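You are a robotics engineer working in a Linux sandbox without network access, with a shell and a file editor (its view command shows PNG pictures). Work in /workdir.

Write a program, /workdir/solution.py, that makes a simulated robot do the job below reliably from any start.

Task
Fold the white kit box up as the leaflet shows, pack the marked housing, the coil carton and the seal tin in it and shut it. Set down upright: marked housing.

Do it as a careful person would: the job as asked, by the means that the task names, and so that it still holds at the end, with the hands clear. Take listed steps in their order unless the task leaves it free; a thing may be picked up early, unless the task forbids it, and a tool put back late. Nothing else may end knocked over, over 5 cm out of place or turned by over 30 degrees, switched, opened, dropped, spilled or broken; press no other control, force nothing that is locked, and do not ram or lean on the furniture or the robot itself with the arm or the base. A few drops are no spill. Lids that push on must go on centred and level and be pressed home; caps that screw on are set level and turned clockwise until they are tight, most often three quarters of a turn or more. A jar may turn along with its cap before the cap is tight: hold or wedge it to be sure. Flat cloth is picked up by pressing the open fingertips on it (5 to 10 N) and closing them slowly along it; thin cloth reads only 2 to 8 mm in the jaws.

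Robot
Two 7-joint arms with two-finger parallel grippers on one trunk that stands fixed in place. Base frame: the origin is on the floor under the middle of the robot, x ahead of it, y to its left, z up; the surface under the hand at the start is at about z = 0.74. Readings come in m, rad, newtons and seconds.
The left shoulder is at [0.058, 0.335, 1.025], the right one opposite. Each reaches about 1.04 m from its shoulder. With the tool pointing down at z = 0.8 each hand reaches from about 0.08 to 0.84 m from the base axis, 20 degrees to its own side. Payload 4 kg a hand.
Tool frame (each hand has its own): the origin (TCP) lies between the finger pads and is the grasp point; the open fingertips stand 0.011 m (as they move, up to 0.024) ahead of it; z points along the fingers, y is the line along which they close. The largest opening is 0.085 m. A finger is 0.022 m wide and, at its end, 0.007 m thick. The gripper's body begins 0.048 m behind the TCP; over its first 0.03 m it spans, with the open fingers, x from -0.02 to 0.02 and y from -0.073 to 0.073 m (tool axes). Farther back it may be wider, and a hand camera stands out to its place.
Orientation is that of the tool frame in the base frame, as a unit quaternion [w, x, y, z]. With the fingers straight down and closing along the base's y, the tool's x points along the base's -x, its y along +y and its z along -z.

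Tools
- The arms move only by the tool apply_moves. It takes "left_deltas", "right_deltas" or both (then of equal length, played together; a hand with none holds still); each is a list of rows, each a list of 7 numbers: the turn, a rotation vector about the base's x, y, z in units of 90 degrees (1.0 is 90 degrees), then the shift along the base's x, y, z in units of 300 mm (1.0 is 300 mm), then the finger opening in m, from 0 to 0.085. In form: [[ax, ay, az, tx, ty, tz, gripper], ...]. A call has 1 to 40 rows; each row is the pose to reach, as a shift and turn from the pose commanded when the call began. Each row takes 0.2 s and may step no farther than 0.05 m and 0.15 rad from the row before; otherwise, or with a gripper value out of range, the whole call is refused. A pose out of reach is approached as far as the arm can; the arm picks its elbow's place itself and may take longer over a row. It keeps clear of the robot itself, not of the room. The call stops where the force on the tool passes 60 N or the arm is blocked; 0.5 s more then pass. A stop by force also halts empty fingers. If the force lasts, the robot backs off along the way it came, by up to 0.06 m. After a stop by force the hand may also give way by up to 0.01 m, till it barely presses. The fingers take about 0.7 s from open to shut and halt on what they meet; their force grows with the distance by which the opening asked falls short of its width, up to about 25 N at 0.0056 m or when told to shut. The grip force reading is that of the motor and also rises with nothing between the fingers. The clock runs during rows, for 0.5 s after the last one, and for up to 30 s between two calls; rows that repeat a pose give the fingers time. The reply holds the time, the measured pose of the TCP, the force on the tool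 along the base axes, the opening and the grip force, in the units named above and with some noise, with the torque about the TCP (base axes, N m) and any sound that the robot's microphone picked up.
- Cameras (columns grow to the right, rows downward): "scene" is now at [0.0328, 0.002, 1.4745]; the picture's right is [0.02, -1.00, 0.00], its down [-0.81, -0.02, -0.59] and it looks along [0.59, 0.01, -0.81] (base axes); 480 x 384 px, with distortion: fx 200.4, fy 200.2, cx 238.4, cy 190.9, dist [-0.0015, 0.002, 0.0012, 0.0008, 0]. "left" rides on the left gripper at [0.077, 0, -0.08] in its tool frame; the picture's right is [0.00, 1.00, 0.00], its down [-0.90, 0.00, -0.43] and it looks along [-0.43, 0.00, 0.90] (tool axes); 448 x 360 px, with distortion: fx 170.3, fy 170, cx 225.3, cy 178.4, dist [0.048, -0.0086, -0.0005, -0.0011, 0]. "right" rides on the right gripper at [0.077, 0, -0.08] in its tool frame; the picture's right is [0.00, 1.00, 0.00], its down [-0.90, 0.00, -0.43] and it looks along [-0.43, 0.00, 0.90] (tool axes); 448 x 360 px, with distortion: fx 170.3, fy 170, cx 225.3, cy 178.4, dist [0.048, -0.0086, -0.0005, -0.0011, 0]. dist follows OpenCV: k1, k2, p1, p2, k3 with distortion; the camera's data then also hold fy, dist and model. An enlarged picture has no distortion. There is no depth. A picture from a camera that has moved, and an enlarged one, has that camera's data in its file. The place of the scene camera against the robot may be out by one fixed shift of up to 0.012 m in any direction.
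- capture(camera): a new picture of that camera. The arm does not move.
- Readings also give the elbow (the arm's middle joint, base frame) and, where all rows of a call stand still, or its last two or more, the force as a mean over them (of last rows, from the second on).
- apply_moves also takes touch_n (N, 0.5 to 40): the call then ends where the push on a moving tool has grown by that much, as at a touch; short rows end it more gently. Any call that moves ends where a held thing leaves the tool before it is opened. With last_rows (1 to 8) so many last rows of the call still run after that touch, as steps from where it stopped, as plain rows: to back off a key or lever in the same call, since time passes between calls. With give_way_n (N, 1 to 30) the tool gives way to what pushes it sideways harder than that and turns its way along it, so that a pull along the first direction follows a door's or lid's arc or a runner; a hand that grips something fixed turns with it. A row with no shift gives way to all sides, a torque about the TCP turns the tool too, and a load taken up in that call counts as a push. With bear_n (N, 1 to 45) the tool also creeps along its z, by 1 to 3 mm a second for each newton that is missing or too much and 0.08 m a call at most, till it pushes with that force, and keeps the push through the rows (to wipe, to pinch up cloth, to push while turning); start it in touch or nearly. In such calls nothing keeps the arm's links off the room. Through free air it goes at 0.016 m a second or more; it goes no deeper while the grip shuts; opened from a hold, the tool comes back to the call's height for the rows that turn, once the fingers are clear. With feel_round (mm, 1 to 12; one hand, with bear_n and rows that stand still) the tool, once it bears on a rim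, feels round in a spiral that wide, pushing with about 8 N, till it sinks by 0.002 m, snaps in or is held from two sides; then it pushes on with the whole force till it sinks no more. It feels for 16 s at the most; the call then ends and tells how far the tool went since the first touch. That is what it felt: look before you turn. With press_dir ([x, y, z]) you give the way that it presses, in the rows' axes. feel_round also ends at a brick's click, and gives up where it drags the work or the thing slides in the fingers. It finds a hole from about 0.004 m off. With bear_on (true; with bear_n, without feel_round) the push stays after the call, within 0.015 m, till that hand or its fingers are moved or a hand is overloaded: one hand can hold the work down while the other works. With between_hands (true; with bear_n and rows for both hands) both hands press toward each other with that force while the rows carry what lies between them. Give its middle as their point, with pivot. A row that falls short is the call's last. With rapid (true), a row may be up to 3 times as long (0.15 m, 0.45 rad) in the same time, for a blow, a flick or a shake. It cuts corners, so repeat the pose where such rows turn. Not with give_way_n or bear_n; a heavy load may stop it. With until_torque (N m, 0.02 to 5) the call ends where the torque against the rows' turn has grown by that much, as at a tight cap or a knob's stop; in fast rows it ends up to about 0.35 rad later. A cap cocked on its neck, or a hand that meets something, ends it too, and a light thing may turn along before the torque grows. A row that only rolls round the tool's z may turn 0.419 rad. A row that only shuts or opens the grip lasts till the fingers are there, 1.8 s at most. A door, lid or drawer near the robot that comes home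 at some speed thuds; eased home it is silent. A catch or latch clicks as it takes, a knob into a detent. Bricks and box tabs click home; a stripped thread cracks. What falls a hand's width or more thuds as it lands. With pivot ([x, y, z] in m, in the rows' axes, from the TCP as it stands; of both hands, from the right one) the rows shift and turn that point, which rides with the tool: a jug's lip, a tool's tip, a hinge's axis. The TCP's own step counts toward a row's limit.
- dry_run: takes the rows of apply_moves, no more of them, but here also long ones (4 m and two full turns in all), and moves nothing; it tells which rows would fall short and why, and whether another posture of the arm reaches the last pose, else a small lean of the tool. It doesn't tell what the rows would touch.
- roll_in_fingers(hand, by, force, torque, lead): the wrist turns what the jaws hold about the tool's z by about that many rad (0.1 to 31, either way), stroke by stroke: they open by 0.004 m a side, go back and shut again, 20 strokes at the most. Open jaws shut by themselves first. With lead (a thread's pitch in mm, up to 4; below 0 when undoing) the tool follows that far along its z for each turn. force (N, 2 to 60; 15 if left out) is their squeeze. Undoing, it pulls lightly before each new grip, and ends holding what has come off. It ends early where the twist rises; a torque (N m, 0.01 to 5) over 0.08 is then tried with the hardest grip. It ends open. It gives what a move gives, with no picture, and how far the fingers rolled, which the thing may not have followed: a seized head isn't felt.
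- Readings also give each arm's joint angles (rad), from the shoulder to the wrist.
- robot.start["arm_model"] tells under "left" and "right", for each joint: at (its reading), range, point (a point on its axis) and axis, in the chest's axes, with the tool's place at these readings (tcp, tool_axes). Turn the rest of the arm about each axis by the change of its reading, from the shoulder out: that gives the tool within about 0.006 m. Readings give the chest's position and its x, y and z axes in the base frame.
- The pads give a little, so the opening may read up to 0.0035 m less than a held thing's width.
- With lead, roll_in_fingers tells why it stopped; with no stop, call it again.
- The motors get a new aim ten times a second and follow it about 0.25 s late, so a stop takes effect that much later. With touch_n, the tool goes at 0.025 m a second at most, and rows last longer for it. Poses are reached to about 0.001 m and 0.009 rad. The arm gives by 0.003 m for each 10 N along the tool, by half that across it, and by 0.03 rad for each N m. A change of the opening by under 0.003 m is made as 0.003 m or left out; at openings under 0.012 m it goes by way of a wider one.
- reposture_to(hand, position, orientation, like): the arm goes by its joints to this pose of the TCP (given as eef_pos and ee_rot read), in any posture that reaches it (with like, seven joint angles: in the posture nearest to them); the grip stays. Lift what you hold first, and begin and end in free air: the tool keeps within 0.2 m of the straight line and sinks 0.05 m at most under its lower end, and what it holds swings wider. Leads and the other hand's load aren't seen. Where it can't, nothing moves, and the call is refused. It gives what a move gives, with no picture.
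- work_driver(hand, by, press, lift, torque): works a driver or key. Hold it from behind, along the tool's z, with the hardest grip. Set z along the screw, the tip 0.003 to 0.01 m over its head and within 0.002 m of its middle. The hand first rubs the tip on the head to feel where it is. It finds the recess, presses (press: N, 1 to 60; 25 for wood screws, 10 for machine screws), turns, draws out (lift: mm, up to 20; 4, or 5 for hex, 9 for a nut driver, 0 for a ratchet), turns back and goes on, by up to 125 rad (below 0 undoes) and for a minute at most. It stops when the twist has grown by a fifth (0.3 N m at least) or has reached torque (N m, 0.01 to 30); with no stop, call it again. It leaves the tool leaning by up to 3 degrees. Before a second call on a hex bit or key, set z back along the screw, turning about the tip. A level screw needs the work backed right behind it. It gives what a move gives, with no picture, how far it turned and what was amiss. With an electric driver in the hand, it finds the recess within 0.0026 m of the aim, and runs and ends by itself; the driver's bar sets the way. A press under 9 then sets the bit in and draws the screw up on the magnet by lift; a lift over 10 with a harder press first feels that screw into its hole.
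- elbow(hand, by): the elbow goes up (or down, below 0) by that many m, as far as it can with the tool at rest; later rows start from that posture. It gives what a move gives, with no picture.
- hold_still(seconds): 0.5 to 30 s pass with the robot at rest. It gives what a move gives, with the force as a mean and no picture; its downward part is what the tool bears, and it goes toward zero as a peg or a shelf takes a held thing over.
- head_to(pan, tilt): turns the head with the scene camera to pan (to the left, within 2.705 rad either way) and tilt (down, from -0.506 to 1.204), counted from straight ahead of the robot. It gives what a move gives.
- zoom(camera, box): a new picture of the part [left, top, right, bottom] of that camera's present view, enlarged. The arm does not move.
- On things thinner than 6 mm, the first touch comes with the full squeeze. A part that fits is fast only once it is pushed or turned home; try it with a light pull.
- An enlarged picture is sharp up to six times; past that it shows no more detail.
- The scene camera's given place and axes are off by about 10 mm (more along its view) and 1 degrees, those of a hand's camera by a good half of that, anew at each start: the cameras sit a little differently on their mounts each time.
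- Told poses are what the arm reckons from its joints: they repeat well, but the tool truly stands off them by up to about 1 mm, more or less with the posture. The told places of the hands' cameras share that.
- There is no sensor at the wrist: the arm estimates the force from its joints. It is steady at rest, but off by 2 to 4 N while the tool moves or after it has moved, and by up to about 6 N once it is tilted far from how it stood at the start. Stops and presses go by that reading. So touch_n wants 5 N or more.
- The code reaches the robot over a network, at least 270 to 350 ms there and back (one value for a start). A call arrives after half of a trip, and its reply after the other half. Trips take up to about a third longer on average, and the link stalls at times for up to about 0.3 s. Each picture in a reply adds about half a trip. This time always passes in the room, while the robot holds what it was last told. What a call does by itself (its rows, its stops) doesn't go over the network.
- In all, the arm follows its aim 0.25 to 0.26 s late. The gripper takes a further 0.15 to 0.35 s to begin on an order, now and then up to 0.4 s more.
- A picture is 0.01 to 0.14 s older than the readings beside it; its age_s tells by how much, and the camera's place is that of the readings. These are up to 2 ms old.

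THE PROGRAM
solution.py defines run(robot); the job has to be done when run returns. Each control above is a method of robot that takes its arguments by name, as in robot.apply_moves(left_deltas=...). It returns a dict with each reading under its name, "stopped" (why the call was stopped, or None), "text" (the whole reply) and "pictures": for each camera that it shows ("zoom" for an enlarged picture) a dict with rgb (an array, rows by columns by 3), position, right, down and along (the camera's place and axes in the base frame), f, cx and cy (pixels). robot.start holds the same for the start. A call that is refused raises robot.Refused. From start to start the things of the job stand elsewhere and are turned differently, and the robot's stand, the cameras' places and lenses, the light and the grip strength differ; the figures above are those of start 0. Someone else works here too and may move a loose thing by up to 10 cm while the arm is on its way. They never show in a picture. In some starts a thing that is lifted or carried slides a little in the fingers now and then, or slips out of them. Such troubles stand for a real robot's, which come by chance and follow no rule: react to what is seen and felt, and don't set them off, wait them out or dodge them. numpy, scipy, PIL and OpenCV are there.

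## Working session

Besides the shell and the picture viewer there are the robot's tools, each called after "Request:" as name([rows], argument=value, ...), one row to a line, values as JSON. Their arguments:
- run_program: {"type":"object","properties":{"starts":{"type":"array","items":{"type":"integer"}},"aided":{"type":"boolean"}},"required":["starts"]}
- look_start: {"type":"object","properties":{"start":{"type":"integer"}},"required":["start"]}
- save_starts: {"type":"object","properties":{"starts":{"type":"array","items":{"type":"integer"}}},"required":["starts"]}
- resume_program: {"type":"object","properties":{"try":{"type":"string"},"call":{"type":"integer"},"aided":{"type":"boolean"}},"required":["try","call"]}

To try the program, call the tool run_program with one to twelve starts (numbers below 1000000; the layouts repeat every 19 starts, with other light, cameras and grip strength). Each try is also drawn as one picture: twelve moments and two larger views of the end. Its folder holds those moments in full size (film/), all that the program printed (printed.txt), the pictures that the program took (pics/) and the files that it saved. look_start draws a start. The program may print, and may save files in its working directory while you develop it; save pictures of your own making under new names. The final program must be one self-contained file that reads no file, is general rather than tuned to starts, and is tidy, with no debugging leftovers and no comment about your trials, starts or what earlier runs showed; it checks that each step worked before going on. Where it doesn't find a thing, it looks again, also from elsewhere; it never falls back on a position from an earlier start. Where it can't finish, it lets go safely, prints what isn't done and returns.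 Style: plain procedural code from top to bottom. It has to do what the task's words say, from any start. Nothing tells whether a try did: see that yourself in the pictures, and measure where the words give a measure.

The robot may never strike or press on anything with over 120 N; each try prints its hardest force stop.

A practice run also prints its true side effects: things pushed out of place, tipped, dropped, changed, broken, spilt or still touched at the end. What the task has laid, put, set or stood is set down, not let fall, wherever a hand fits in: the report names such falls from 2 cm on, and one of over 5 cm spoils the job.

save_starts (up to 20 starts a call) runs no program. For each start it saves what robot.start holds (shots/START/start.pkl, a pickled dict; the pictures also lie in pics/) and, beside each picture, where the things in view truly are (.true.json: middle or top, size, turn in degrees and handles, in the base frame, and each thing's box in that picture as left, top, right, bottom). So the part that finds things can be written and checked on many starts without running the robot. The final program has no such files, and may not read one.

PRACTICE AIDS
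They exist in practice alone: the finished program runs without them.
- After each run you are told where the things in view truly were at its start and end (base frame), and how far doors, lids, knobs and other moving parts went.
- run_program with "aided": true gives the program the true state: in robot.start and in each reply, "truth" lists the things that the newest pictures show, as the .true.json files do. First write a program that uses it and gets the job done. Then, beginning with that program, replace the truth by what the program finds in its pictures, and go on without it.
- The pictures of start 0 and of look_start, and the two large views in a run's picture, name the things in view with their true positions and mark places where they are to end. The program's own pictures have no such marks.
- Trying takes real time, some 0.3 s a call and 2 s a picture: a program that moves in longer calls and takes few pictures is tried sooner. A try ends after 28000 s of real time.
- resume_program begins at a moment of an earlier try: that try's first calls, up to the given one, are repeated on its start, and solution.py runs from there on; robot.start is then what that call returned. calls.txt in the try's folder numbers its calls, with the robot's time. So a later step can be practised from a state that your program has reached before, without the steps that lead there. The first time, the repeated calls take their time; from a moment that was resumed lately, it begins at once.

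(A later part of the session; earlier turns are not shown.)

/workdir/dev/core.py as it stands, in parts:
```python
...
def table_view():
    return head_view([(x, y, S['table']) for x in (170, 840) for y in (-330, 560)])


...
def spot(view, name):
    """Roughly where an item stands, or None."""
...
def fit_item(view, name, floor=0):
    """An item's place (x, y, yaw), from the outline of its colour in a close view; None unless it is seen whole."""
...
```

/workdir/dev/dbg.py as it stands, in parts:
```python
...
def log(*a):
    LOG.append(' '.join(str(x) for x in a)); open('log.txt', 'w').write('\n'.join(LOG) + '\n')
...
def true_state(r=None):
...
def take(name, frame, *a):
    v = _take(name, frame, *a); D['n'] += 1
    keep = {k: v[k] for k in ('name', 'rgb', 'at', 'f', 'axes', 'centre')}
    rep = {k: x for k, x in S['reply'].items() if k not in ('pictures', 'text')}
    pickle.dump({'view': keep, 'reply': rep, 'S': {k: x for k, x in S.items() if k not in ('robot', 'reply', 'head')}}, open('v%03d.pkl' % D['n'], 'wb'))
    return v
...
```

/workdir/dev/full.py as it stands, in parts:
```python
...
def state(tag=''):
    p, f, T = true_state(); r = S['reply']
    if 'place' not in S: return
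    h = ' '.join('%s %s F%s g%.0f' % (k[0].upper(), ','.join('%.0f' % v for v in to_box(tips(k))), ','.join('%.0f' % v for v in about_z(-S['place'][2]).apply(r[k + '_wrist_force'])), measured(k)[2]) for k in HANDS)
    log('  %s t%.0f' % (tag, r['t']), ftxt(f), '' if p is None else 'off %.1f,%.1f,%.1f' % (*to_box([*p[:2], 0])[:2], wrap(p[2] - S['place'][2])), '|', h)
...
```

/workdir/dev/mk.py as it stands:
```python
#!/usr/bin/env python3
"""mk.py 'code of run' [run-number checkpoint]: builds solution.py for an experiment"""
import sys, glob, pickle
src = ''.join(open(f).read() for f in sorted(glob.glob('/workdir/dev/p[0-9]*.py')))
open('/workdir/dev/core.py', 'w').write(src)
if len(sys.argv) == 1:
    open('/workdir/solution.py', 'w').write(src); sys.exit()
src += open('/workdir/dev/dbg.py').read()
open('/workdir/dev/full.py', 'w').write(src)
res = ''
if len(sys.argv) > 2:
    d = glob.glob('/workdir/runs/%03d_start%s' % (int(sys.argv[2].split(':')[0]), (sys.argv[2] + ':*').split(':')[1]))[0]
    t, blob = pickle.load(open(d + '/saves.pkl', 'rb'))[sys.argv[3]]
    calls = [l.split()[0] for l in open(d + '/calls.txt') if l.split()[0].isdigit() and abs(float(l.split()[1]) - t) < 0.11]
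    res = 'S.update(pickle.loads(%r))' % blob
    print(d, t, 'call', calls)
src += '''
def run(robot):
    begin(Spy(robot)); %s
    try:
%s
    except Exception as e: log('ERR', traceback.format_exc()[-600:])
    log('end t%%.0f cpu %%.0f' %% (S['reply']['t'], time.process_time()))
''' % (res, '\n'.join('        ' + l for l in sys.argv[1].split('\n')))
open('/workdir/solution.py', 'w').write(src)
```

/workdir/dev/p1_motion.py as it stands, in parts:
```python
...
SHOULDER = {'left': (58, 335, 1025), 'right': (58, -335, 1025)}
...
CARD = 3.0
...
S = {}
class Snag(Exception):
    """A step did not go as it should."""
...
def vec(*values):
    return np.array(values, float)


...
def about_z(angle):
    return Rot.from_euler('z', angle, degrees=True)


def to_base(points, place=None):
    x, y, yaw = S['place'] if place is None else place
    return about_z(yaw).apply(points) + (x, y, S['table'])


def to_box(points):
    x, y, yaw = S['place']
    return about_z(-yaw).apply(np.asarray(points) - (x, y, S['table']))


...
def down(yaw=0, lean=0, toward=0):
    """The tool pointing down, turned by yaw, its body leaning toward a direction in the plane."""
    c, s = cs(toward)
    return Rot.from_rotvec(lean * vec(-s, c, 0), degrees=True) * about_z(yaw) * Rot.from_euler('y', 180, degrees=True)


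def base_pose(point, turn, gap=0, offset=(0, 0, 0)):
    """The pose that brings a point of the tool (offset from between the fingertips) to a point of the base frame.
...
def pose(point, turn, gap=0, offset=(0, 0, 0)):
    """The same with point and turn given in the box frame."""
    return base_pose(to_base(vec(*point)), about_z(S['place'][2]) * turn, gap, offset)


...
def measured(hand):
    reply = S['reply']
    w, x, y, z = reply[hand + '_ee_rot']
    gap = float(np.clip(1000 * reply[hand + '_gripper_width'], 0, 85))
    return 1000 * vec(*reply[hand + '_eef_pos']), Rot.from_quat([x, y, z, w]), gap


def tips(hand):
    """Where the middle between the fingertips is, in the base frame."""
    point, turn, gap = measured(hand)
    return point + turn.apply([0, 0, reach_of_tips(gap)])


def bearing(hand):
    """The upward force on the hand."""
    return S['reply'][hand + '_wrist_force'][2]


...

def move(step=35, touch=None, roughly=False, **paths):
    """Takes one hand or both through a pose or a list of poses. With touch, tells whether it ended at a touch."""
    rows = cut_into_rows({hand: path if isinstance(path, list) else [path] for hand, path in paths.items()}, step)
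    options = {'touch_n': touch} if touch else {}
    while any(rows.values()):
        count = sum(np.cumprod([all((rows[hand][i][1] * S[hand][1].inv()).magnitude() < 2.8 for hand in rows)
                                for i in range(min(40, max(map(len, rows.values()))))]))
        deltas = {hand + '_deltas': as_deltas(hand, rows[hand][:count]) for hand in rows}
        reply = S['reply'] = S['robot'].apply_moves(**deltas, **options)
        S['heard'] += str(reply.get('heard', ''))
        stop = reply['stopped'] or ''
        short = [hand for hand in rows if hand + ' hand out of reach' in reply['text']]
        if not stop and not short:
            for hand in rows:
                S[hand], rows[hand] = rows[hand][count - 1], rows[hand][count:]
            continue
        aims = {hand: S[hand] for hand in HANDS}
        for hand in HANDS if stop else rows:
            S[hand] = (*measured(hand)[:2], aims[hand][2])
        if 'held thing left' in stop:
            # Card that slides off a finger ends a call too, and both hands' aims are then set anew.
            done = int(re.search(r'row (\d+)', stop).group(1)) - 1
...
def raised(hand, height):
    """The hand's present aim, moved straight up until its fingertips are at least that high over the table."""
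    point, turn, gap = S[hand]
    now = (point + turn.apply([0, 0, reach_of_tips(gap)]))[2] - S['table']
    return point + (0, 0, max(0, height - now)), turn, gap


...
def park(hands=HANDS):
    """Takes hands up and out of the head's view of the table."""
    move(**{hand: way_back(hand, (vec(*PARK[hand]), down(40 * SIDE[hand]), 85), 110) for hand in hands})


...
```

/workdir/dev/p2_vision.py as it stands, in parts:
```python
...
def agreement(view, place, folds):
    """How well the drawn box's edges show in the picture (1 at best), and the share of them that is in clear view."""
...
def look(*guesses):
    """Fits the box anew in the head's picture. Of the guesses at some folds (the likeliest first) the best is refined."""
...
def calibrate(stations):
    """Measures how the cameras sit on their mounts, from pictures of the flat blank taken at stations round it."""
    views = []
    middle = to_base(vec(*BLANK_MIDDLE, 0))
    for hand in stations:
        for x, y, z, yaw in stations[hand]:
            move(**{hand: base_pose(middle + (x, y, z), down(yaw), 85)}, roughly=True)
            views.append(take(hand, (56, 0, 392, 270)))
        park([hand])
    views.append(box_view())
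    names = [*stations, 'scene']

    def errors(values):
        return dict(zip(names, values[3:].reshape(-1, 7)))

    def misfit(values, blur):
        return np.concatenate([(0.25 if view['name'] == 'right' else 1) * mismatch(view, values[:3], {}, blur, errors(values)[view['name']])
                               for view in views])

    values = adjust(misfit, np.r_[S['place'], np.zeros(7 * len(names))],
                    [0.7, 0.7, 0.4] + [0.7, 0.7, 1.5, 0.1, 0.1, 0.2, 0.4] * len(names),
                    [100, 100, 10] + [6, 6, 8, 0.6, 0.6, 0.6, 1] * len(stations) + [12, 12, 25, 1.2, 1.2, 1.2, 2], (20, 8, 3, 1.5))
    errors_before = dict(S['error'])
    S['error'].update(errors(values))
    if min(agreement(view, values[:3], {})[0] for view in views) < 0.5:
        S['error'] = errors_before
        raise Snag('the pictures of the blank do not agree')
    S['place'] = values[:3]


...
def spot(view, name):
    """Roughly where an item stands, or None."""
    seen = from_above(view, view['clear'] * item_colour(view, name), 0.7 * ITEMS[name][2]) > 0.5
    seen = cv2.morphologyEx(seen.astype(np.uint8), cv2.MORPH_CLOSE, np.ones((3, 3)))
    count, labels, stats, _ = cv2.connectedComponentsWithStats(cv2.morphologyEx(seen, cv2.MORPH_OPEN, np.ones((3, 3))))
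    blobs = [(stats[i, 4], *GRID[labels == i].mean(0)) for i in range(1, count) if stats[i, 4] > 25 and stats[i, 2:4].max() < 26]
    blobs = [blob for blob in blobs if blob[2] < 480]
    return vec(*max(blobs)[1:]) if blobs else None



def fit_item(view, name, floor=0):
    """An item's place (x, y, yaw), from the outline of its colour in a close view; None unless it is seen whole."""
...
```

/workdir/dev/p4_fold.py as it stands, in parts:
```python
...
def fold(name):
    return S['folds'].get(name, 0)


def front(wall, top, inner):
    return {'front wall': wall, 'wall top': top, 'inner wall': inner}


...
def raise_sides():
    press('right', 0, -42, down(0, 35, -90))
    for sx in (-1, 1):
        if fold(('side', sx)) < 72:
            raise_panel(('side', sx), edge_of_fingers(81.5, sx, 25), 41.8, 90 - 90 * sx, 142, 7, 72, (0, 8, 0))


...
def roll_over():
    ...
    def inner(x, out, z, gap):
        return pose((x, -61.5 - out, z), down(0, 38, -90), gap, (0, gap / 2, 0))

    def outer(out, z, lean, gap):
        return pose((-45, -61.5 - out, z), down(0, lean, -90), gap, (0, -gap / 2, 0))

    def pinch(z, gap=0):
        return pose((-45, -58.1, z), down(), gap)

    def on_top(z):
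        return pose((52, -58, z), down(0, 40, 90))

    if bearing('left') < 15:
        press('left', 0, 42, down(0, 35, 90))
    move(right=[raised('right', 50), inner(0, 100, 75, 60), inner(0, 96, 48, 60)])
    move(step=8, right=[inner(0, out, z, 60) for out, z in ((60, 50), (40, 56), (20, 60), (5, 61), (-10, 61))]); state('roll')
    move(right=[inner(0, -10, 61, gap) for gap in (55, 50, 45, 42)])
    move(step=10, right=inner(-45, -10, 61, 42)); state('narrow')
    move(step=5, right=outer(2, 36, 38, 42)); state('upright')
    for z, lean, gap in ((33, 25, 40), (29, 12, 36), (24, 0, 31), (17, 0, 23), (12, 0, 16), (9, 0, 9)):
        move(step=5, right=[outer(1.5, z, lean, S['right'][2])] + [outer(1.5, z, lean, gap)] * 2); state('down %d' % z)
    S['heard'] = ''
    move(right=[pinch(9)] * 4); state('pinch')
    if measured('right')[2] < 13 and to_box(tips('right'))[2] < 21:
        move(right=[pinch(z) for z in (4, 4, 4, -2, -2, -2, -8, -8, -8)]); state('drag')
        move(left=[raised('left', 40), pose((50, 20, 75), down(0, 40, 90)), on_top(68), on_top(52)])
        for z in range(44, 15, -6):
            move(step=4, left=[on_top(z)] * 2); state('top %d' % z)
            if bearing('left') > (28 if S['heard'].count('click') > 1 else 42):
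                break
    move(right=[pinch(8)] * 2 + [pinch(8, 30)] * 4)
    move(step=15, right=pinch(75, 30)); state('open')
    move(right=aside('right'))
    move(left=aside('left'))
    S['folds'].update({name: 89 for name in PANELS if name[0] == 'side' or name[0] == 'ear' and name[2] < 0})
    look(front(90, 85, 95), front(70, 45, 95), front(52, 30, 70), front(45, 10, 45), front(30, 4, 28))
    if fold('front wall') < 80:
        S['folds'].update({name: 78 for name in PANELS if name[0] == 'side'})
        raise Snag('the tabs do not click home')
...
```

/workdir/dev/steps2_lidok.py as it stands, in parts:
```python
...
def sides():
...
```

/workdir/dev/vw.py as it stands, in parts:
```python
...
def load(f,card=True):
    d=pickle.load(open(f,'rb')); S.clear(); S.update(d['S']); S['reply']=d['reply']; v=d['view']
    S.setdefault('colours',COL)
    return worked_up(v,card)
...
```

View /workdir/pics/a.png

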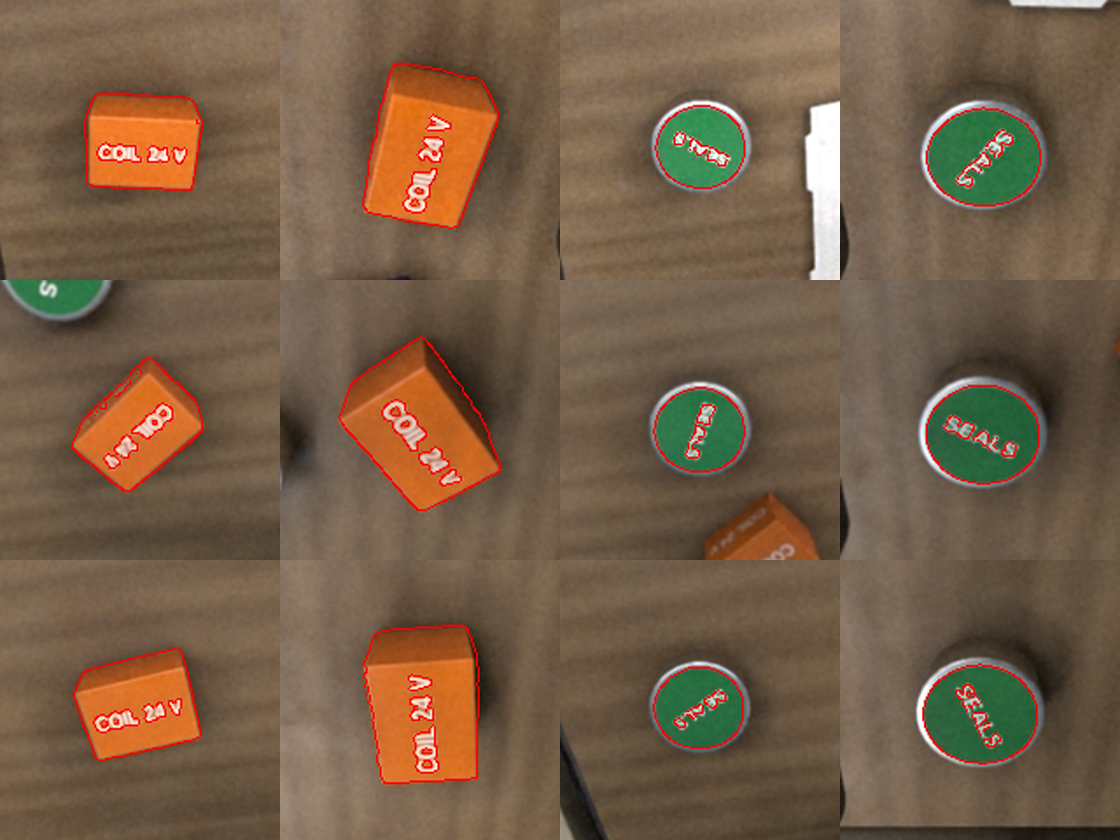

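```bash
cd /workdir; python3 - <<'E'
import re
def sub(f,a,b):
    s=open(f).read(); assert s.count(a)==1,(f,a,s.count(a)); open(f,'w').write(s.replace(a,b))
# move(): go on when nearly there
sub('dev/p1_motion.py',"""        if not stop and not short:
            for hand in rows:""","""        if not stop and all(near(measured(hand), rows[hand][count - 1]) for hand in short):
            for hand in rows:""")
sub('dev/p1_motion.py',"""def move(step=35""","""def near(a, b):
    return np.linalg.norm(a[0] - b[0]) < 4 and (a[1] * b[1].inv()).magnitude() < 0.04


def move(step=35""")
sub('dev/p2_vision.py',"""    if min(agreement(view, values[:3], {})[0] for view in views) < 0.5:""","""    if any(agreement(view, values[:3], {})[0] < (0.25 if view['name'] == 'right' else 0.5) for view in views):""")
sub('dev/p2_vision.py',"""blobs else None



def""","""blobs else None


def""")
sub('dev/p4_fold.py',"41.8, 90 - 90 * sx, 142, 7, 72,","41.8, 90 - 90 * sx, 157, 7, 79,")
sub('dev/p4_fold.py',"if fold(('side', sx)) < 72:","if fold(('side', sx)) < 79:")
sub('dev/p4_fold.py',"""    move(right=[inner(0, -10, 61, gap) for gap in (55, 50, 45, 42)])
""","""    look(front(87, 11, 45), front(35, 4, 28))
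    if fold('front wall') < 70:
        raise Snag('the front wall does not come up')
    move(right=[inner(0, -10, 61, gap) for gap in (55, 50, 45, 42)])
""")
s=open('dev/p4_fold.py').read()
a=s.index("    move(step=5, right=outer(2, 36, 38, 42))"); b=s.index("    move(right=[pinch(8)] * 2")
s=s[:a]+"""    move(step=5, right=outer(4.5, 36, 38, 42)); state('upright')
    for out, z, lean, gap in ((4, 33, 25, 40), (3.5, 29, 12, 36), (3, 24, 0, 31), (2.5, 17, 0, 23), (2, 12, 0, 16), (1.5, 9, 0, 9)):
        move(step=5, right=[outer(out, z, lean, S['right'][2])] + [outer(out, z, lean, gap)] * 2); state('down %d' % z)
    S['heard'] = ''
    move(right=[pinch(9)] * 4); state('pinch')
    move(right=[pinch(z) for z in (4, 4, 4, -2, -2, -2, -8, -8, -8)]); state('drag')
    move(left=[raised('left', 40), pose((50, 20, 75), down(0, 40, 90)), on_top(68), on_top(52)])
    for z in range(44, 15, -6):
        move(step=4, left=[on_top(z)] * 2); state('top %d' % z)
        if bearing('left') > (28 if S['heard'].count('click') > 1 else 42):
            break
"""+s[b:]
open('dev/p4_fold.py','w').write(s)
E
grep -h "out of reach" -r runs/043_start0/*.txt | head -5 | cut -c1-600; tail -5 runs/043_start0/log.txt | cut -c1-400; tail -8 runs/043_start0/calls.txt | cut -c1-300
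```

```text
   KEY right hand out of reach, approached as far as the arm can row 11 (row 11: joint 4 at its end (1 is at the shoulder); short by 0.008 m and 0.035 rad)
   KEY right hand out of reach, approached as far as the arm can row 1 (row 1: joint 4 at its end (1 is at the shoulder); short by 0.009 m and 0.0 rad)
  File "solution.py", line 159, in move
    raise Snag(stop or 'the %s hand does not reach' % short[0])
<run_path>.Snag: the right hand does not reach

end t238 cpu 17
79 227.3 s zoom
80 227.8 s zoom
81 231.5 s apply_moves
82 231.8 s zoom
83 235.8 s apply_moves
84 236.1 s zoom
85 236.5 s zoom
86 237.7 s apply_moves
```

```bash
cd /workdir; cat > dev/p5_pack.py <<'E'


# ---------------------------------------------------------------- packing

# For each item: its width between the fingers, the hand's yaw against its length, and the fingertips' height on it.
GRIPS = {'marked housing': (28, 0, 7), 'coil carton': (50, 90, 11), 'seal tin': (48, 0, 7)}
# Its place in the box, and the hand's yaws that suit there.
SPOTS = {'marked housing': (-6, 3, [-90]), 'coil carton': (-46, 4, [0, -180]), 'seal tin': (40, 4, [0])}
CARRY = 52  # a carried item's height over the table: just clear of the walls


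def azimuth(at):
    return np.degrees(np.arctan2(at[1] - SHOULDER['right'][1], at[0] - SHOULDER['right'][0]))


def over(at, yaw, height, gap, lean=0):
    """The right hand's pose over a place, leaning back as far as its reach asks."""
    stretch = np.hypot(at[0] - SHOULDER['right'][0], at[1] - SHOULDER['right'][1]) - 700
    turn = down(yaw, max(lean, stretch / 5), azimuth(at) + 180)
    return base_pose((*at[:2], S['table'] + height), turn, gap)


def grip_yaw(name, place):
    """The yaw that the right hand grips an item with: the way round that its wrist can take."""
    most = azimuth(place) - 10
    return most if name == 'seal tin' else most - (most - place[2] - GRIPS[name][1]) % 180


def find_item(name):
    """Roughly where an item stands."""
    for _ in range(2):
        at = spot(table_view(), name)
        if at is not None:
            return at
        park()
    for at in ((330, -150), (600, -150), (620, 150), (400, 150)):
        move(right=[raised('right', 200), over(at, azimuth(at) - 40, 200, 85)])
        at = spot(take('right', (0, 0, 448, 360), False), name)
        if at is not None:
            return at
    raise Snag('the %s is not to be seen' % name)


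def sight(name, at, yaw, floor):
    """An item's place, measured from above; where it does not show whole, the hand looks from other sides."""
    most = azimuth(at) - 10
    for aside_by in (0, 60, 120):
        move(right=[raised('right', 75), over(at, most - (most - yaw + aside_by) % 180, 75, 85)])
        view = take('right', (56, 45, 392, 315), False)
        place = fit_item(view, name, floor); item_log('sight', name, place)
        if place is not None:
            return place
        seen = spot(view, name)
        at = at if seen is None else seen
    raise Snag('the %s is not to be seen whole' % name)


def holds(name):
    return -6 < measured('right')[2] - GRIPS[name][0] < 3


def pick_up(name):
    """Takes an item with the right hand and lifts it. Returns the hand's yaw and its turn."""
    width, _, height = GRIPS[name]
    place = vec(*find_item(name), 0)
    floor = CARD if in_box(place) else 0
    for _ in range(4):
        before, place = place, sight(name, place, grip_yaw(name, place), floor)
        yaw = grip_yaw(name, place)
        if np.linalg.norm(place[:2] - before[:2]) < 6 and abs(yaw - grip_yaw(name, before)) < 10:
            break

    def at(z, gap):
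        return over(place, yaw, floor + z, gap, 10 * (name == 'seal tin'))

    move(right=[at(60, width + 18), at(38, width + 18), at(38, width + 18)])
    if move(right=at(height, width + 18), touch=9):
        raise Snag('the fingers come down on something')
    move(right=[at(height, width - 12)] * 6); item_log('grip', name)
    if not holds(name):
        raise Snag('the %s is not in the fingers' % name)
    move(step=15, right=at(height + CARRY - floor, width - 12)); item_log('lift', name)
    return yaw, S['right'][1]


def carry(name, path):
    move(step=25, right=path); item_log('carried', name)
    if not holds(name):
        raise Snag('the %s has slipped out' % name)


def set_down(name, at_height):
    """Lowers the held item until it stands, and lets go of it. at_height gives the hand's pose for the item's height."""
    move(step=15, right=at_height(38))
    if not move(right=at_height(-6), touch=6):
        raise Snag('the %s does not come down on anything' % name)
    item_log('down', name)
    point, turn, _ = S['right']
    gap = GRIPS[name][0] + 6
    move(right=[(point, turn, gap)] * 5)
    move(step=15, right=raised('right', 75)); item_log('released', name)


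def in_box(at):
    x, y, _ = to_box((*at[:2], 0))
    return abs(x) < 80 and -54 < y < 58


def pack(name):
    """Puts an item in its place in the box."""
    width, _, height = GRIPS[name]
    x, y, yaws = SPOTS[name]
    yaw, turn = pick_up(name)
    goal_yaw = min(yaws, key=lambda goal: abs(goal - yaw))

    def at(z):
        return base_pose(to_base(vec(x, y, CARD + height + z)), about_z(S['place'][2] + goal_yaw - yaw) * turn, width - 12)

    carry(name, at(CARRY - CARD))
    look()
    take('right', (56, 90, 392, 360), False)
    carry(name, at(CARRY - CARD))
    set_down(name, at)
    place = fit_item(take('right', (56, 45, 392, 315), False), name, CARD); item_log('check', name, place)
E
cat >> dev/dbg.py <<'E'
def item_log(tag, name, place=0):
    t = true_state()[2].get(name); txt = ''
    if t is not None:
        c = 1000 * vec(*t['centre']); p, q, g = measured('right')
        if place is None: txt = 'NONE res %.1f' % np.abs(D.get('fit', vec(9))).mean()
        elif np.ndim(place): txt = 'err %s' % vec(*(place[:2] - c[:2]), (place[2] - t['yaw'] + 90) % 180 - 90)
        else: txt = 'in tool %s' % q.inv().apply(c - p)
        txt += ' box %s yaw %.0f' % (to_box(c), t['yaw'] - S['place'][2]) + ''.join(' %s=%s' % (k, t[k]) for k in t if 'tilt' in k)
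    log('  %s %s t%.0f' % (tag, name[-6:], S['reply']['t']), txt, 'g%.1f F%.0f fz%.0f tipz %.1f' % (measured('right')[2], S['reply']['right_grasp_force'], bearing('right'), tips('right')[2] - S['table']))
E
python3 -c "
import json,glob
print(json.load(open(glob.glob('/workdir/shots/0/pics/*scene*.true.json')[0])))" | tr '}' '\n' | grep -E "housing|tin|carton"
```

```text
, {'name': 'marked housing', 'centre': [0.404, 0.014, 0.756], 'size': [0.06, 0.028, 0.032], 'yaw': -137.0, 'tilt': 0, 'foot_top_z': [0.74, 0.772], 'box': [234, 211, 248, 227]
, {'name': 'coil carton', 'centre': [0.516, -0.14, 0.755], 'size': [0.05, 0.036, 0.03], 'yaw': 95.0, 'tilt': 0, 'foot_top_z': [0.74, 0.77], 'box': [271, 189, 285, 201]
, {'name': 'seal tin', 'centre': [0.767, -0.172, 0.75], 'size': [0.048, 0.048, 0.021], 'yaw': -65.0, 'tilt': 0, 'foot_top_z': [0.74, 0.761], 'box': [274, 150, 282, 159]
```

```bash
cd /workdir; python3 dev/mk.py "steps(get_ready, lay_out)
for n in ITEMS:
    for k in range(3):
        checkpoint(n[-3:] + str(k)); log(n)
        try: pack(n); break
        except Snag as e: log('SNAG', e); move(right=[(*S['right'][:2], 85)] * 5); park()
park(); table_view()"
```

```text
(no output)
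```

Request:
run_program(starts=[19,20,21,22,23,24,25,26,29,30,31,32], aided=true)

```text
start 19: the program ran to its end; ended at 330 s after 132 calls; force stops 0; side effects: none; picture: runs/044_start19/film.png
truly, at the start (base frame, m): white kit box middle [0.553, 0.071, 0.741], turned -147.0 degrees; marked housing middle [0.404, 0.014, 0.756], turned -137.0 degrees; white kit box inside top [0.553, 0.069, 0.743], turned -147.0 degrees; coil carton middle [0.516, -0.14, 0.755], turned 95.0 degrees; seal tin middle [0.767, -0.171, 0.75], turned -65.0 degrees; white kit box inner wall middle [0.481, 0.182, 0.741], turned to 0.0 degrees (shut 90.0, open 0.0); white kit box wall top middle [0.494, 0.162, 0.741], turned to -0.0 degrees (shut 90.0, open 0.0); white kit box front wall middle [0.507, 0.141, 0.741], turned to -0.0 degrees (shut 90.0, open 0.0); white kit box left front ear middle [0.593, 0.198, 0.741], turned to -0.0 degrees (shut 90.0, open 0.0); red plug middle [0.441, -0.355, 0.747], turned -90.0 degrees; white kit box right lid wing middle [0.563, -0.117, 0.741], turned to 0.0 degrees (shut 90.0, open 0.0); white kit box right front ear middle [0.42, 0.087, 0.741], turned to -0.0 degrees (shut 90.0, open 0.0); white kit box left side middle [0.639, 0.127, 0.741], turned to 0.0 degrees (shut 90.0, open 0.0); red air hose middle [0.56, -0.385, 0.743]; white kit box right back ear middle [0.511, -0.054, 0.741], turned to 0.0 degrees (shut 90.0, open 0.0); red plug middle [0.441, -0.415, 0.747], turned -90.0 degrees
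truly, at the end (base frame, m): white kit box middle [0.535, 0.192, 0.741], turned 0.0 degrees; marked housing middle [0.529, 0.194, 0.759], turned -90.0 degrees; white kit box inside top [0.535, 0.194, 0.743], turned 0.0 degrees; coil carton middle [0.489, 0.194, 0.758], turned 90.0 degrees; seal tin middle [0.574, 0.196, 0.753], turned -65.0 degrees; red plug middle [0.441, -0.355, 0.747], turned -90.0 degrees; red plug middle [0.441, -0.415, 0.747], turned -90.0 degrees; yellow plug middle [0.441, -0.475, 0.747], turned -90.0 degrees; white kit box left lid wing middle [0.443, 0.356, 0.742], turned to 0.1 degrees (shut 90.0, open 0.0); white kit box lid flap middle [0.537, 0.427, 0.741], turned to 0.0 degrees (shut 90.0, open 0.0); red air hose middle [0.56, -0.385, 0.743]; white kit box lid middle [0.536, 0.353, 0.742], turned to -0.0 degrees (shut 90.0, open 0.0); white kit box left back ear middle [0.433, 0.275, 0.742], turned to 1.1 degrees (shut 90.0, open 0.0); white kit box back wall middle [0.536, 0.275, 0.742], turned to 0.0 degrees (shut 90.0, open 0.0); white kit box right lid wing middle [0.629, 0.355, 0.742], turned to 0.1 degrees (shut 90.0, open 0.0); white kit box left side middle [0.432, 0.192, 0.742], turned to 0.2 degrees (shut 90.0, open 0.0)
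truly, parts that move: white kit box inner wall turns from 90 (shut) to 0 (open) degrees: 0 at the start, 0 to 0 on the way, -0 at the end; white kit box wall top turns from 90 (shut) to 0 (open) degrees: -0 at the start, -0 to 0.1 on the way, 0.1 at the end; white kit box front wall turns from 90 (shut) to 0 (open) degrees: -0 at the start, -0 to 0.2 on the way, 0.2 at the end; white kit box left front ear turns from 90 (shut) to 0 (open) degrees: -0 at the start, -0 to 0.3 on the way, 0.3 at the end; white kit box right lid wing turns from 90 (shut) to 0 (open) degrees: 0 at the start, 0 to 0.1 on the way, 0.1 at the end; white kit box right front ear turns from 90 (shut) to 0 (open) degrees: -0 at the start, -0 to 1 on the way, 0.4 at the end; white kit box left side turns from 90 (shut) to 0 (open) degrees: 0 at the start, 0 to 0.2 on the way, 0.2 at the end; white kit box right back ear turns from 90 (shut) to 0 (open) degrees: 0 at the start, 0 to 0.6 on the way, 0.1 at the end

start 20: the program ran to its end; ended at 201 s after 93 calls; force stops 0; side effects: none; picture: runs/044_start20/film.png
truly, at the start (base frame, m): white kit box middle [0.336, 0.071, 0.741], turned -6.0 degrees; marked housing middle [0.577, -0.008, 0.756], turned -132.0 degrees; white kit box inside top [0.336, 0.073, 0.743], turned -6.0 degrees; coil carton middle [0.602, -0.106, 0.755], turned 51.0 degrees; seal tin middle [0.266, -0.133, 0.75], turned 29.0 degrees; white kit box right back ear middle [0.447, 0.142, 0.741], turned to 0.0 degrees (shut 90.0, open 0.0); white kit box right lid wing middle [0.445, 0.224, 0.741], turned to 0.0 degrees (shut 90.0, open 0.0); white kit box right side middle [0.438, 0.06, 0.741], turned to 0.0 degrees (shut 90.0, open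 0.0); leaflet middle [0.757, 0.203, 0.873], turned -84.0 degrees; white kit box back wall middle [0.344, 0.154, 0.741], turned to -0.0 degrees (shut 90.0, open 0.0); white kit box lid middle [0.352, 0.231, 0.741], turned to -0.0 degrees (shut 90.0, open 0.0); white kit box right front ear middle [0.429, -0.025, 0.741], turned to -0.0 degrees (shut 90.0, open 0.0); white kit box lid flap middle [0.36, 0.304, 0.741], turned to 0.0 degrees (shut 90.0, open 0.0); red air hose middle [0.41, -0.335, 0.743]; white kit box front wall middle [0.327, -0.012, 0.741], turned to -0.0 degrees (shut 90.0, open 0.0); white kit box left lid wing middle [0.26, 0.244, 0.741], turned to 0.0 degrees (shut 90.0, open 0.0)
truly, at the end (base frame, m): white kit box middle [0.434, 0.152, 0.741], turned -4.0 degrees; marked housing middle [0.428, 0.158, 0.759], turned -94.0 degrees; white kit box inside top [0.434, 0.154, 0.743], turned -4.0 degrees; coil carton middle [0.387, 0.16, 0.758], turned 86.0 degrees; seal tin middle [0.474, 0.154, 0.753], turned -9.0 degrees; red air hose middle [0.41, -0.335, 0.743]; white kit box lid flap middle [0.45, 0.386, 0.742], turned to -0.0 degrees (shut 90.0, open 0.0); red plug middle [0.291, -0.365, 0.747], turned -90.0 degrees; yellow plug middle [0.291, -0.425, 0.747], turned -90.0 degrees; red plug middle [0.291, -0.305, 0.747], turned -90.0 degrees; white kit box left lid wing middle [0.353, 0.322, 0.742], turned to 0.1 degrees (shut 90.0, open 0.0); white kit box lid middle [0.445, 0.313, 0.742], turned to -0.0 degrees (shut 90.0, open 0.0); white kit box right lid wing middle [0.538, 0.309, 0.742], turned to 0.0 degrees (shut 90.0, open 0.0); white kit box left back ear middle [0.337, 0.242, 0.742], turned to 0.3 degrees (shut 90.0, open 0.0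); white kit box back wall middle [0.44, 0.235, 0.742], turned to 0.0 degrees (shut 90.0, open 0.0); white kit box right back ear middle [0.542, 0.227, 0.742], turned to 0.2 degrees (shut 90.0, open 0.0)
truly, parts that move: white kit box right back ear turns from 90 (shut) to 0 (open) degrees: 0 at the start, 0 to 0.2 on the way, 0.2 at the end; white kit box right lid wing turns from 90 (shut) to 0 (open) degrees: 0 at the start, 0 to 0 on the way, 0 at the end; white kit box right side turns from 90 (shut) to 0 (open) degrees: 0 at the start, 0 to 0.1 on the way, 0.1 at the end; white kit box back wall turns from 90 (shut) to 0 (open) degrees: -0 at the start, -0 to 0.1 on the way, 0 at the end; white kit box lid turns from 90 (shut) to 0 (open) degrees: -0 at the start, -0 to -0 on the way, -0 at the end; white kit box right front ear turns from 90 (shut) to 0 (open) degrees: -0 at the start, -0 to 0.1 on the way, 0.1 at the end; white kit box lid flap turns from 90 (shut) to 0 (open) degrees: 0 at the start, 0 to 0 on the way, -0 at the end; white kit box front wall turns from 90 (shut) to 0 (open) degrees: -0 at the start, -0 to 0.2 on the way, 0.1 at the end

start 21: the program ran to its end; ended at 237 s after 116 calls; force stops 0; side effects: none; picture: runs/044_start21/film.png
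truly, at the start (base frame, m): white kit box middle [0.403, 0.226, 0.741], turned -9.0 degrees; marked housing middle [0.545, -0.006, 0.756], turned -150.0 degrees; white kit box inside top [0.403, 0.227, 0.743], turned -9.0 degrees; coil carton middle [0.263, 0.018, 0.755], turned 80.0 degrees; seal tin middle [0.271, -0.143, 0.75], turned 60.0 degrees; white kit box right side middle [0.505, 0.21, 0.741], turned to 0.0 degrees (shut 90.0, open 0.0); white kit box right back ear middle [0.517, 0.292, 0.741], turned to 0.0 degrees (shut 90.0, open 0.0); leaflet middle [0.695, 0.298, 0.873], turned -85.0 degrees; white kit box back wall middle [0.415, 0.308, 0.741], turned to -0.0 degrees (shut 90.0, open 0.0); white kit box right front ear middle [0.491, 0.126, 0.741], turned to -0.0 degrees (shut 90.0, open 0.0); white kit box right lid wing middle [0.519, 0.373, 0.741], turned to 0.0 degrees (shut 90.0, open 0.0); white kit box front wall middle [0.39, 0.143, 0.741], turned to -0.0 degrees (shut 90.0, open 0.0); white kit box lid middle [0.427, 0.385, 0.741], turned to -0.0 degrees (shut 90.0, open 0.0); white kit box wall top middle [0.386, 0.119, 0.741], turned to -0.0 degrees (shut 90.0, open 0.0); white kit box left side middle [0.301, 0.241, 0.741], turned to 0.0 degrees (shut 90.0, open 0.0); white kit box left back ear middle [0.313, 0.323, 0.741], turned to 0.0 degrees (shut 90.0, open 0.0)
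truly, at the end (base frame, m): white kit box middle [0.404, 0.196, 0.741], turned -1.0 degrees; marked housing middle [0.398, 0.199, 0.759], turned 89.0 degrees; white kit box inside top [0.404, 0.198, 0.743], turned -1.0 degrees; coil carton middle [0.357, 0.201, 0.758], turned 89.0 degrees; seal tin middle [0.444, 0.199, 0.753], turned 28.0 degrees; white kit box lid flap middle [0.409, 0.431, 0.742], turned to 0.0 degrees (shut 90.0, open 0.0); red air hose middle [0.41, -0.335, 0.743]; white kit box lid middle [0.408, 0.358, 0.742], turned to -0.0 degrees (shut 90.0, open 0.0); red plug middle [0.291, -0.365, 0.747], turned -90.0 degrees; yellow plug middle [0.291, -0.425, 0.747], turned -90.0 degrees; red plug middle [0.291, -0.305, 0.747], turned -90.0 degrees; white kit box left lid wing middle [0.315, 0.363, 0.742], turned to 0.0 degrees (shut 90.0, open 0.0); white kit box right lid wing middle [0.5, 0.358, 0.742], turned to -0.0 degrees (shut 90.0, open 0.0); white kit box back wall middle [0.406, 0.28, 0.742], turned to 0.0 degrees (shut 90.0, open 0.0); white kit box left back ear middle [0.303, 0.282, 0.742], turned to 0.4 degrees (shut 90.0, open 0.0); white kit box right back ear middle [0.509, 0.277, 0.742], turned to 0.1 degrees (shut 90.0, open 0.0)
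truly, parts that move: white kit box right side turns from 90 (shut) to 0 (open) degrees: 0 at the start, 0 to 0.1 on the way, 0.1 at the end; white kit box right back ear turns from 90 (shut) to 0 (open) degrees: 0 at the start, 0 to 0.1 on the way, 0.1 at the end; white kit box back wall turns from 90 (shut) to 0 (open) degrees: -0 at the start, -0 to 0.1 on the way, 0 at the end; white kit box right front ear turns from 90 (shut) to 0 (open) degrees: -0 at the start, -0 to -0 on the way, 0 at the end; white kit box right lid wing turns from 90 (shut) to 0 (open) degrees: 0 at the start, 0 to 0 on the way, -0 at the end; white kit box front wall turns from 90 (shut) to 0 (open) degrees: -0 at the start, -0 to 0.3 on the way, 0.3 at the end; white kit box lid turns from 90 (shut) to 0 (open) degrees: -0 at the start, -0 to -0 on the way, -0 at the end; white kit box wall top turns from 90 (shut) to 0 (open) degrees: -0 at the start, -0 to -0 on the way, -0 at the end

start 22: the program ran to its end; ended at 211 s after 98 calls; force stops 0; side effects: none; picture: runs/044_start22/film.png
truly, at the start (base frame, m): white kit box middle [0.5, 0.156, 0.741], turned 58.0 degrees; marked housing middle [0.45, -0.111, 0.756], turned -99.0 degrees; white kit box inside top [0.498, 0.157, 0.743], turned 58.0 degrees; coil carton middle [0.543, -0.172, 0.755], turned -146.0 degrees; seal tin middle [0.335, -0.075, 0.75], turned -152.0 degrees; white kit box right back ear middle [0.485, 0.288, 0.741], turned to 0.0 degrees (shut 90.0, open 0.0); white kit box right side middle [0.555, 0.243, 0.741], turned to 0.0 degrees (shut 90.0, open 0.0); white kit box back wall middle [0.43, 0.201, 0.741], turned to -0.0 degrees (shut 90.0, open 0.0); white kit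 box right lid wing middle [0.411, 0.323, 0.741], turned to 0.0 degrees (shut 90.0, open 0.0); white kit box lid middle [0.364, 0.243, 0.741], turned to -0.0 degrees (shut 90.0, open 0.0); white kit box right front ear middle [0.627, 0.197, 0.741], turned to -0.0 degrees (shut 90.0, open 0.0); white kit box front wall middle [0.57, 0.112, 0.741], turned to -0.0 degrees (shut 90.0, open 0.0); white kit box wall top middle [0.591, 0.098, 0.741], turned to -0.0 degrees (shut 90.0, open 0.0); white kit box left back ear middle [0.375, 0.114, 0.741], turned to 0.0 degrees (shut 90.0, open 0.0); white kit box left side middle [0.444, 0.069, 0.741], turned to 0.0 degrees (shut 90.0, open 0.0); white kit box inner wall middle [0.612, 0.085, 0.741], turned to 0.0 degrees (shut 90.0, open 0.0)
truly, at the end (base frame, m): white kit box middle [0.459, 0.156, 0.741], turned 1.0 degrees; marked housing middle [0.452, 0.161, 0.759], turned -89.0 degrees; white kit box inside top [0.459, 0.158, 0.743], turned 1.0 degrees; coil carton middle [0.413, 0.16, 0.758], turned -89.0 degrees; seal tin middle [0.499, 0.161, 0.753], turned 174.0 degrees; red plug middle [0.341, -0.355, 0.747], turned -90.0 degrees; red plug middle [0.341, -0.415, 0.747], turned -90.0 degrees; red air hose middle [0.46, -0.385, 0.743]; white kit box lid flap middle [0.455, 0.391, 0.742], turned to -0.0 degrees (shut 90.0, open 0.0); yellow plug middle [0.341, -0.475, 0.747], turned -90.0 degrees; white kit box left lid wing middle [0.364, 0.319, 0.742], turned to 0.1 degrees (shut 90.0, open 0.0); white kit box lid middle [0.456, 0.318, 0.742], turned to -0.0 degrees (shut 90.0, open 0.0); white kit box right lid wing middle [0.549, 0.322, 0.742], turned to 0.0 degrees (shut 90.0, open 0.0); white kit box left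 back ear middle [0.355, 0.237, 0.742], turned to 1.1 degrees (shut 90.0, open 0.0); white kit box back wall middle [0.458, 0.24, 0.742], turned to 0.0 degrees (shut 90.0, open 0.0); white kit box right back ear middle [0.561, 0.24, 0.742], turned to 0.2 degrees (shut 90.0, open 0.0)
truly, parts that move: white kit box right back ear turns from 90 (shut) to 0 (open) degrees: 0 at the start, 0 to 0.2 on the way, 0.2 at the end; white kit box right side turns from 90 (shut) to 0 (open) degrees: 0 at the start, 0 to 0.1 on the way, 0.1 at the end; white kit box back wall turns from 90 (shut) to 0 (open) degrees: -0 at the start, -0 to 0.1 on the way, 0 at the end; white kit box right lid wing turns from 90 (shut) to 0 (open) degrees: 0 at the start, 0 to 0 on the way, 0 at the end; white kit box lid turns from 90 (shut) to 0 (open) degrees: -0 at the start, -0 to -0 on the way, -0 at the end; white kit box right front ear turns from 90 (shut) to 0 (open) degrees: -0 at the start, -0 to -0 on the way, 0 at the end; white kit box front wall turns from 90 (shut) to 0 (open) degrees: -0 at the start, -0 to 0.1 on the way, 0.1 at the end; white kit box wall top turns from 90 (shut) to 0 (open) degrees: -0 at the start, -0 to -0 on the way, 0 at the end

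start 23: the program ran to its end; ended at 175 s after 88 calls; force stops 0; side effects: none; picture: runs/044_start23/film.png
truly, at the start (base frame, m): white kit box middle [0.477, 0.155, 0.741], turned 5.0 degrees; marked housing middle [0.575, -0.14, 0.756], turned 162.0 degrees; white kit box inside top [0.476, 0.157, 0.743], turned 5.0 degrees; coil carton middle [0.451, -0.23, 0.755], turned 41.0 degrees; seal tin middle [0.35, -0.223, 0.75], turned 73.0 degrees; red air hose middle [0.46, -0.435, 0.743]; red plug middle [0.341, -0.405, 0.747], turned -90.0 degrees; white kit box left side middle [0.374, 0.147, 0.741], turned to 0.0 degrees (shut 90.0, open 0.0); white kit box back wall middle [0.47, 0.238, 0.741], turned to -0.0 degrees (shut 90.0, open 0.0); white kit box left back ear middle [0.368, 0.229, 0.741], turned to 0.0 degrees (shut 90.0, open 0.0); white kit box front wall middle [0.483, 0.072, 0.741], turned to -0.0 degrees (shut 90.0, open 0.0); white kit box left front ear middle [0.381, 0.062, 0.741], turned to -0.0 degrees (shut 90.0, open 0.0); white kit box wall top middle [0.485, 0.047, 0.741], turned to -0.0 degrees (shut 90.0, open 0.0); white kit box inner wall middle [0.487, 0.023, 0.741], turned to 0.0 degrees (shut 90.0, open 0.0); white kit box right side middle [0.579, 0.163, 0.741], turned to 0.0 degrees (shut 90.0, open 0.0); white kit box lid middle [0.464, 0.316, 0.741], turned to -0.0 degrees (shut 90.0, open 0.0)
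truly, at the end (base frame, m): white kit box middle [0.464, 0.144, 0.741], turned 3.0 degrees; marked housing middle [0.458, 0.146, 0.759], turned 93.0 degrees; white kit box inside top [0.464, 0.146, 0.743], turned 3.0 degrees; coil carton middle [0.417, 0.146, 0.758], turned 93.0 degrees; seal tin middle [0.503, 0.15, 0.753], turned 65.0 degrees; red plug middle [0.341, -0.405, 0.747], turned -90.0 degrees; red air hose middle [0.46, -0.435, 0.743]; red plug middle [0.341, -0.465, 0.747], turned -90.0 degrees; white kit box lid flap middle [0.454, 0.379, 0.742], turned to -0.0 degrees (shut 90.0, open 0.0); yellow plug middle [0.341, -0.525, 0.747], turned -90.0 degrees; white kit box left lid wing middle [0.364, 0.304, 0.742], turned to 0.0 degrees (shut 90.0, open 0.0); white kit box lid middle [0.457, 0.305, 0.742], turned to -0.0 degrees (shut 90.0, open 0.0); white kit box right lid wing middle [0.549, 0.312, 0.742], turned to 0.0 degrees (shut 90.0, open 0.0); white kit box back wall middle [0.46, 0.227, 0.741], turned to 0.0 degrees (shut 90.0, open 0.0); white kit box left back ear middle [0.358, 0.222, 0.742], turned to 0.2 degrees (shut 90.0, open 0.0); white kit box right back ear middle [0.563, 0.231, 0.742], turned to 0.0 degrees (shut 90.0, open 0.0)
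truly, parts that move: white kit box left side turns from 90 (shut) to 0 (open) degrees: 0 at the start, 0 to 0.1 on the way, 0.1 at the end; white kit box back wall turns from 90 (shut) to 0 (open) degrees: -0 at the start, -0 to 0.1 on the way, 0 at the end; white kit box left back ear turns from 90 (shut) to 0 (open) degrees: 0 at the start, 0 to 0.2 on the way, 0.2 at the end; white kit box front wall turns from 90 (shut) to 0 (open) degrees: -0 at the start, -0 to 0.1 on the way, 0.1 at the end; white kit box left front ear turns from 90 (shut) to 0 (open) degrees: -0 at the start, -0 to 0.1 on the way, 0.1 at the end; white kit box wall top turns from 90 (shut) to 0 (open) degrees: -0 at the start, -0 to -0 on the way, -0 at the end; white kit box inner wall turns from 90 (shut) to 0 (open) degrees: 0 at the start, 0 to 0 on the way, -0 at the end; white kit box right side turns from 90 (shut) to 0 (open) degrees: 0 at the start, 0 to 0.1 on the way, 0.1 at the end

start 24: the program ran to its end; ended at 273 s after 109 calls; force stops 0; side effects: seal tin was let fall 5 cm into its place; picture: runs/044_start24/film.png
truly, at the start (base frame, m): white kit box middle [0.502, 0.044, 0.741], turned -126.0 degrees; marked housing middle [0.545, -0.213, 0.756], turned -53.0 degrees; white kit box inside top [0.504, 0.043, 0.743], turned -126.0 degrees; coil carton middle [0.663, -0.235, 0.755], turned -30.0 degrees; seal tin middle [0.441, -0.263, 0.75], turned 55.0 degrees; white kit box left front ear middle [0.494, 0.177, 0.741], turned to -0.0 degrees (shut 90.0, open 0.0); red plug middle [0.441, -0.455, 0.747], turned -90.0 degrees; white kit box left side middle [0.563, 0.127, 0.741], turned to 0.0 degrees (shut 90.0, open 0.0); red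 air hose middle [0.56, -0.485, 0.743]; white kit box front wall middle [0.435, 0.092, 0.741], turned to -0.0 degrees (shut 90.0, open 0.0); white kit box wall top middle [0.415, 0.107, 0.741], turned to -0.0 degrees (shut 90.0, open 0.0); red plug middle [0.441, -0.515, 0.747], turned -90.0 degrees; white kit box inner wall middle [0.395, 0.121, 0.741], turned to 0.0 degrees (shut 90.0, open 0.0); white kit box left back ear middle [0.63, 0.079, 0.741], turned to 0.0 degrees (shut 90.0, open 0.0); white kit box back wall middle [0.57, -0.005, 0.741], turned to -0.0 degrees (shut 90.0, open 0.0); yellow plug middle [0.441, -0.575, 0.747], turned -90.0 degrees
truly, at the end (base frame, m): white kit box middle [0.493, 0.138, 0.741], turned -1.0 degrees; marked housing middle [0.486, 0.141, 0.759], turned -91.0 degrees; white kit box inside top [0.493, 0.139, 0.743], turned -1.0 degrees; coil carton middle [0.449, 0.142, 0.758], turned -91.0 degrees; seal tin middle [0.515, 0.06, 0.753], turned 55.0 degrees; white kit box front wall middle [0.491, 0.054, 0.741], turned to -0.0 degrees (shut 90.0, open 0.0); white kit box wall top middle [0.491, 0.03, 0.742], turned to 0.1 degrees (shut 90.0, open 0.0); white kit box inner wall middle [0.491, 0.005, 0.742], turned to 0.1 degrees (shut 90.0, open 0.0); white kit box right front ear middle [0.594, 0.051, 0.742], turned to 0.3 degrees (shut 90.0, open 0.0); white kit box right side middle [0.596, 0.136, 0.742], turned to 0.0 degrees (shut 90.0, open 0.0); white kit box left front ear middle [0.388, 0.054, 0.742], turned to 0.3 degrees (shut 90.0, open 0.0); white kit box left side middle [0.39, 0.139, 0.742], turned to 0.3 degrees (shut 90.0, open 0.0); white kit box back wall middle [0.494, 0.221, 0.742], turned to 0.0 degrees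 (shut 90.0, open 0.0); white kit box right back ear middle [0.597, 0.218, 0.742], turned to 0.4 degrees (shut 90.0, open 0.0); white kit box left back ear middle [0.391, 0.222, 0.742], turned to 1.3 degrees (shut 90.0, open 0.0); white kit box lid middle [0.496, 0.299, 0.742], turned to 0.0 degrees (shut 90.0, open 0.0)
truly, parts that move: white kit box left front ear turns from 90 (shut) to 0 (open) degrees: -0 at the start, -0.2 to 0.4 on the way, 0.3 at the end; white kit box left side turns from 90 (shut) to 0 (open) degrees: 0 at the start, 0 to 0.3 on the way, 0.3 at the end; white kit box front wall turns from 90 (shut) to 0 (open) degrees: -0 at the start, -0 to 0.2 on the way, -0 at the end; white kit box wall top turns from 90 (shut) to 0 (open) degrees: -0 at the start, -0 to 0.1 on the way, 0.1 at the end; white kit box inner wall turns from 90 (shut) to 0 (open) degrees: 0 at the start, 0 to 0.1 on the way, 0.1 at the end; white kit box left back ear turns from 90 (shut) to 0 (open) degrees: 0 at the start, 0 to 1.3 on the way, 1.3 at the end; white kit box back wall turns from 90 (shut) to 0 (open) degrees: -0 at the start, -0 to -0 on the way, 0 at the end; white kit box right lid wing turns from 90 (shut) to 0 (open) degrees: 0 at the start, 0 to 0 on the way, 0 at the end

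start 25: the program ran to its end; ended at 204 s after 101 calls; force stops 0; side effects: none; picture: runs/044_start25/film.png
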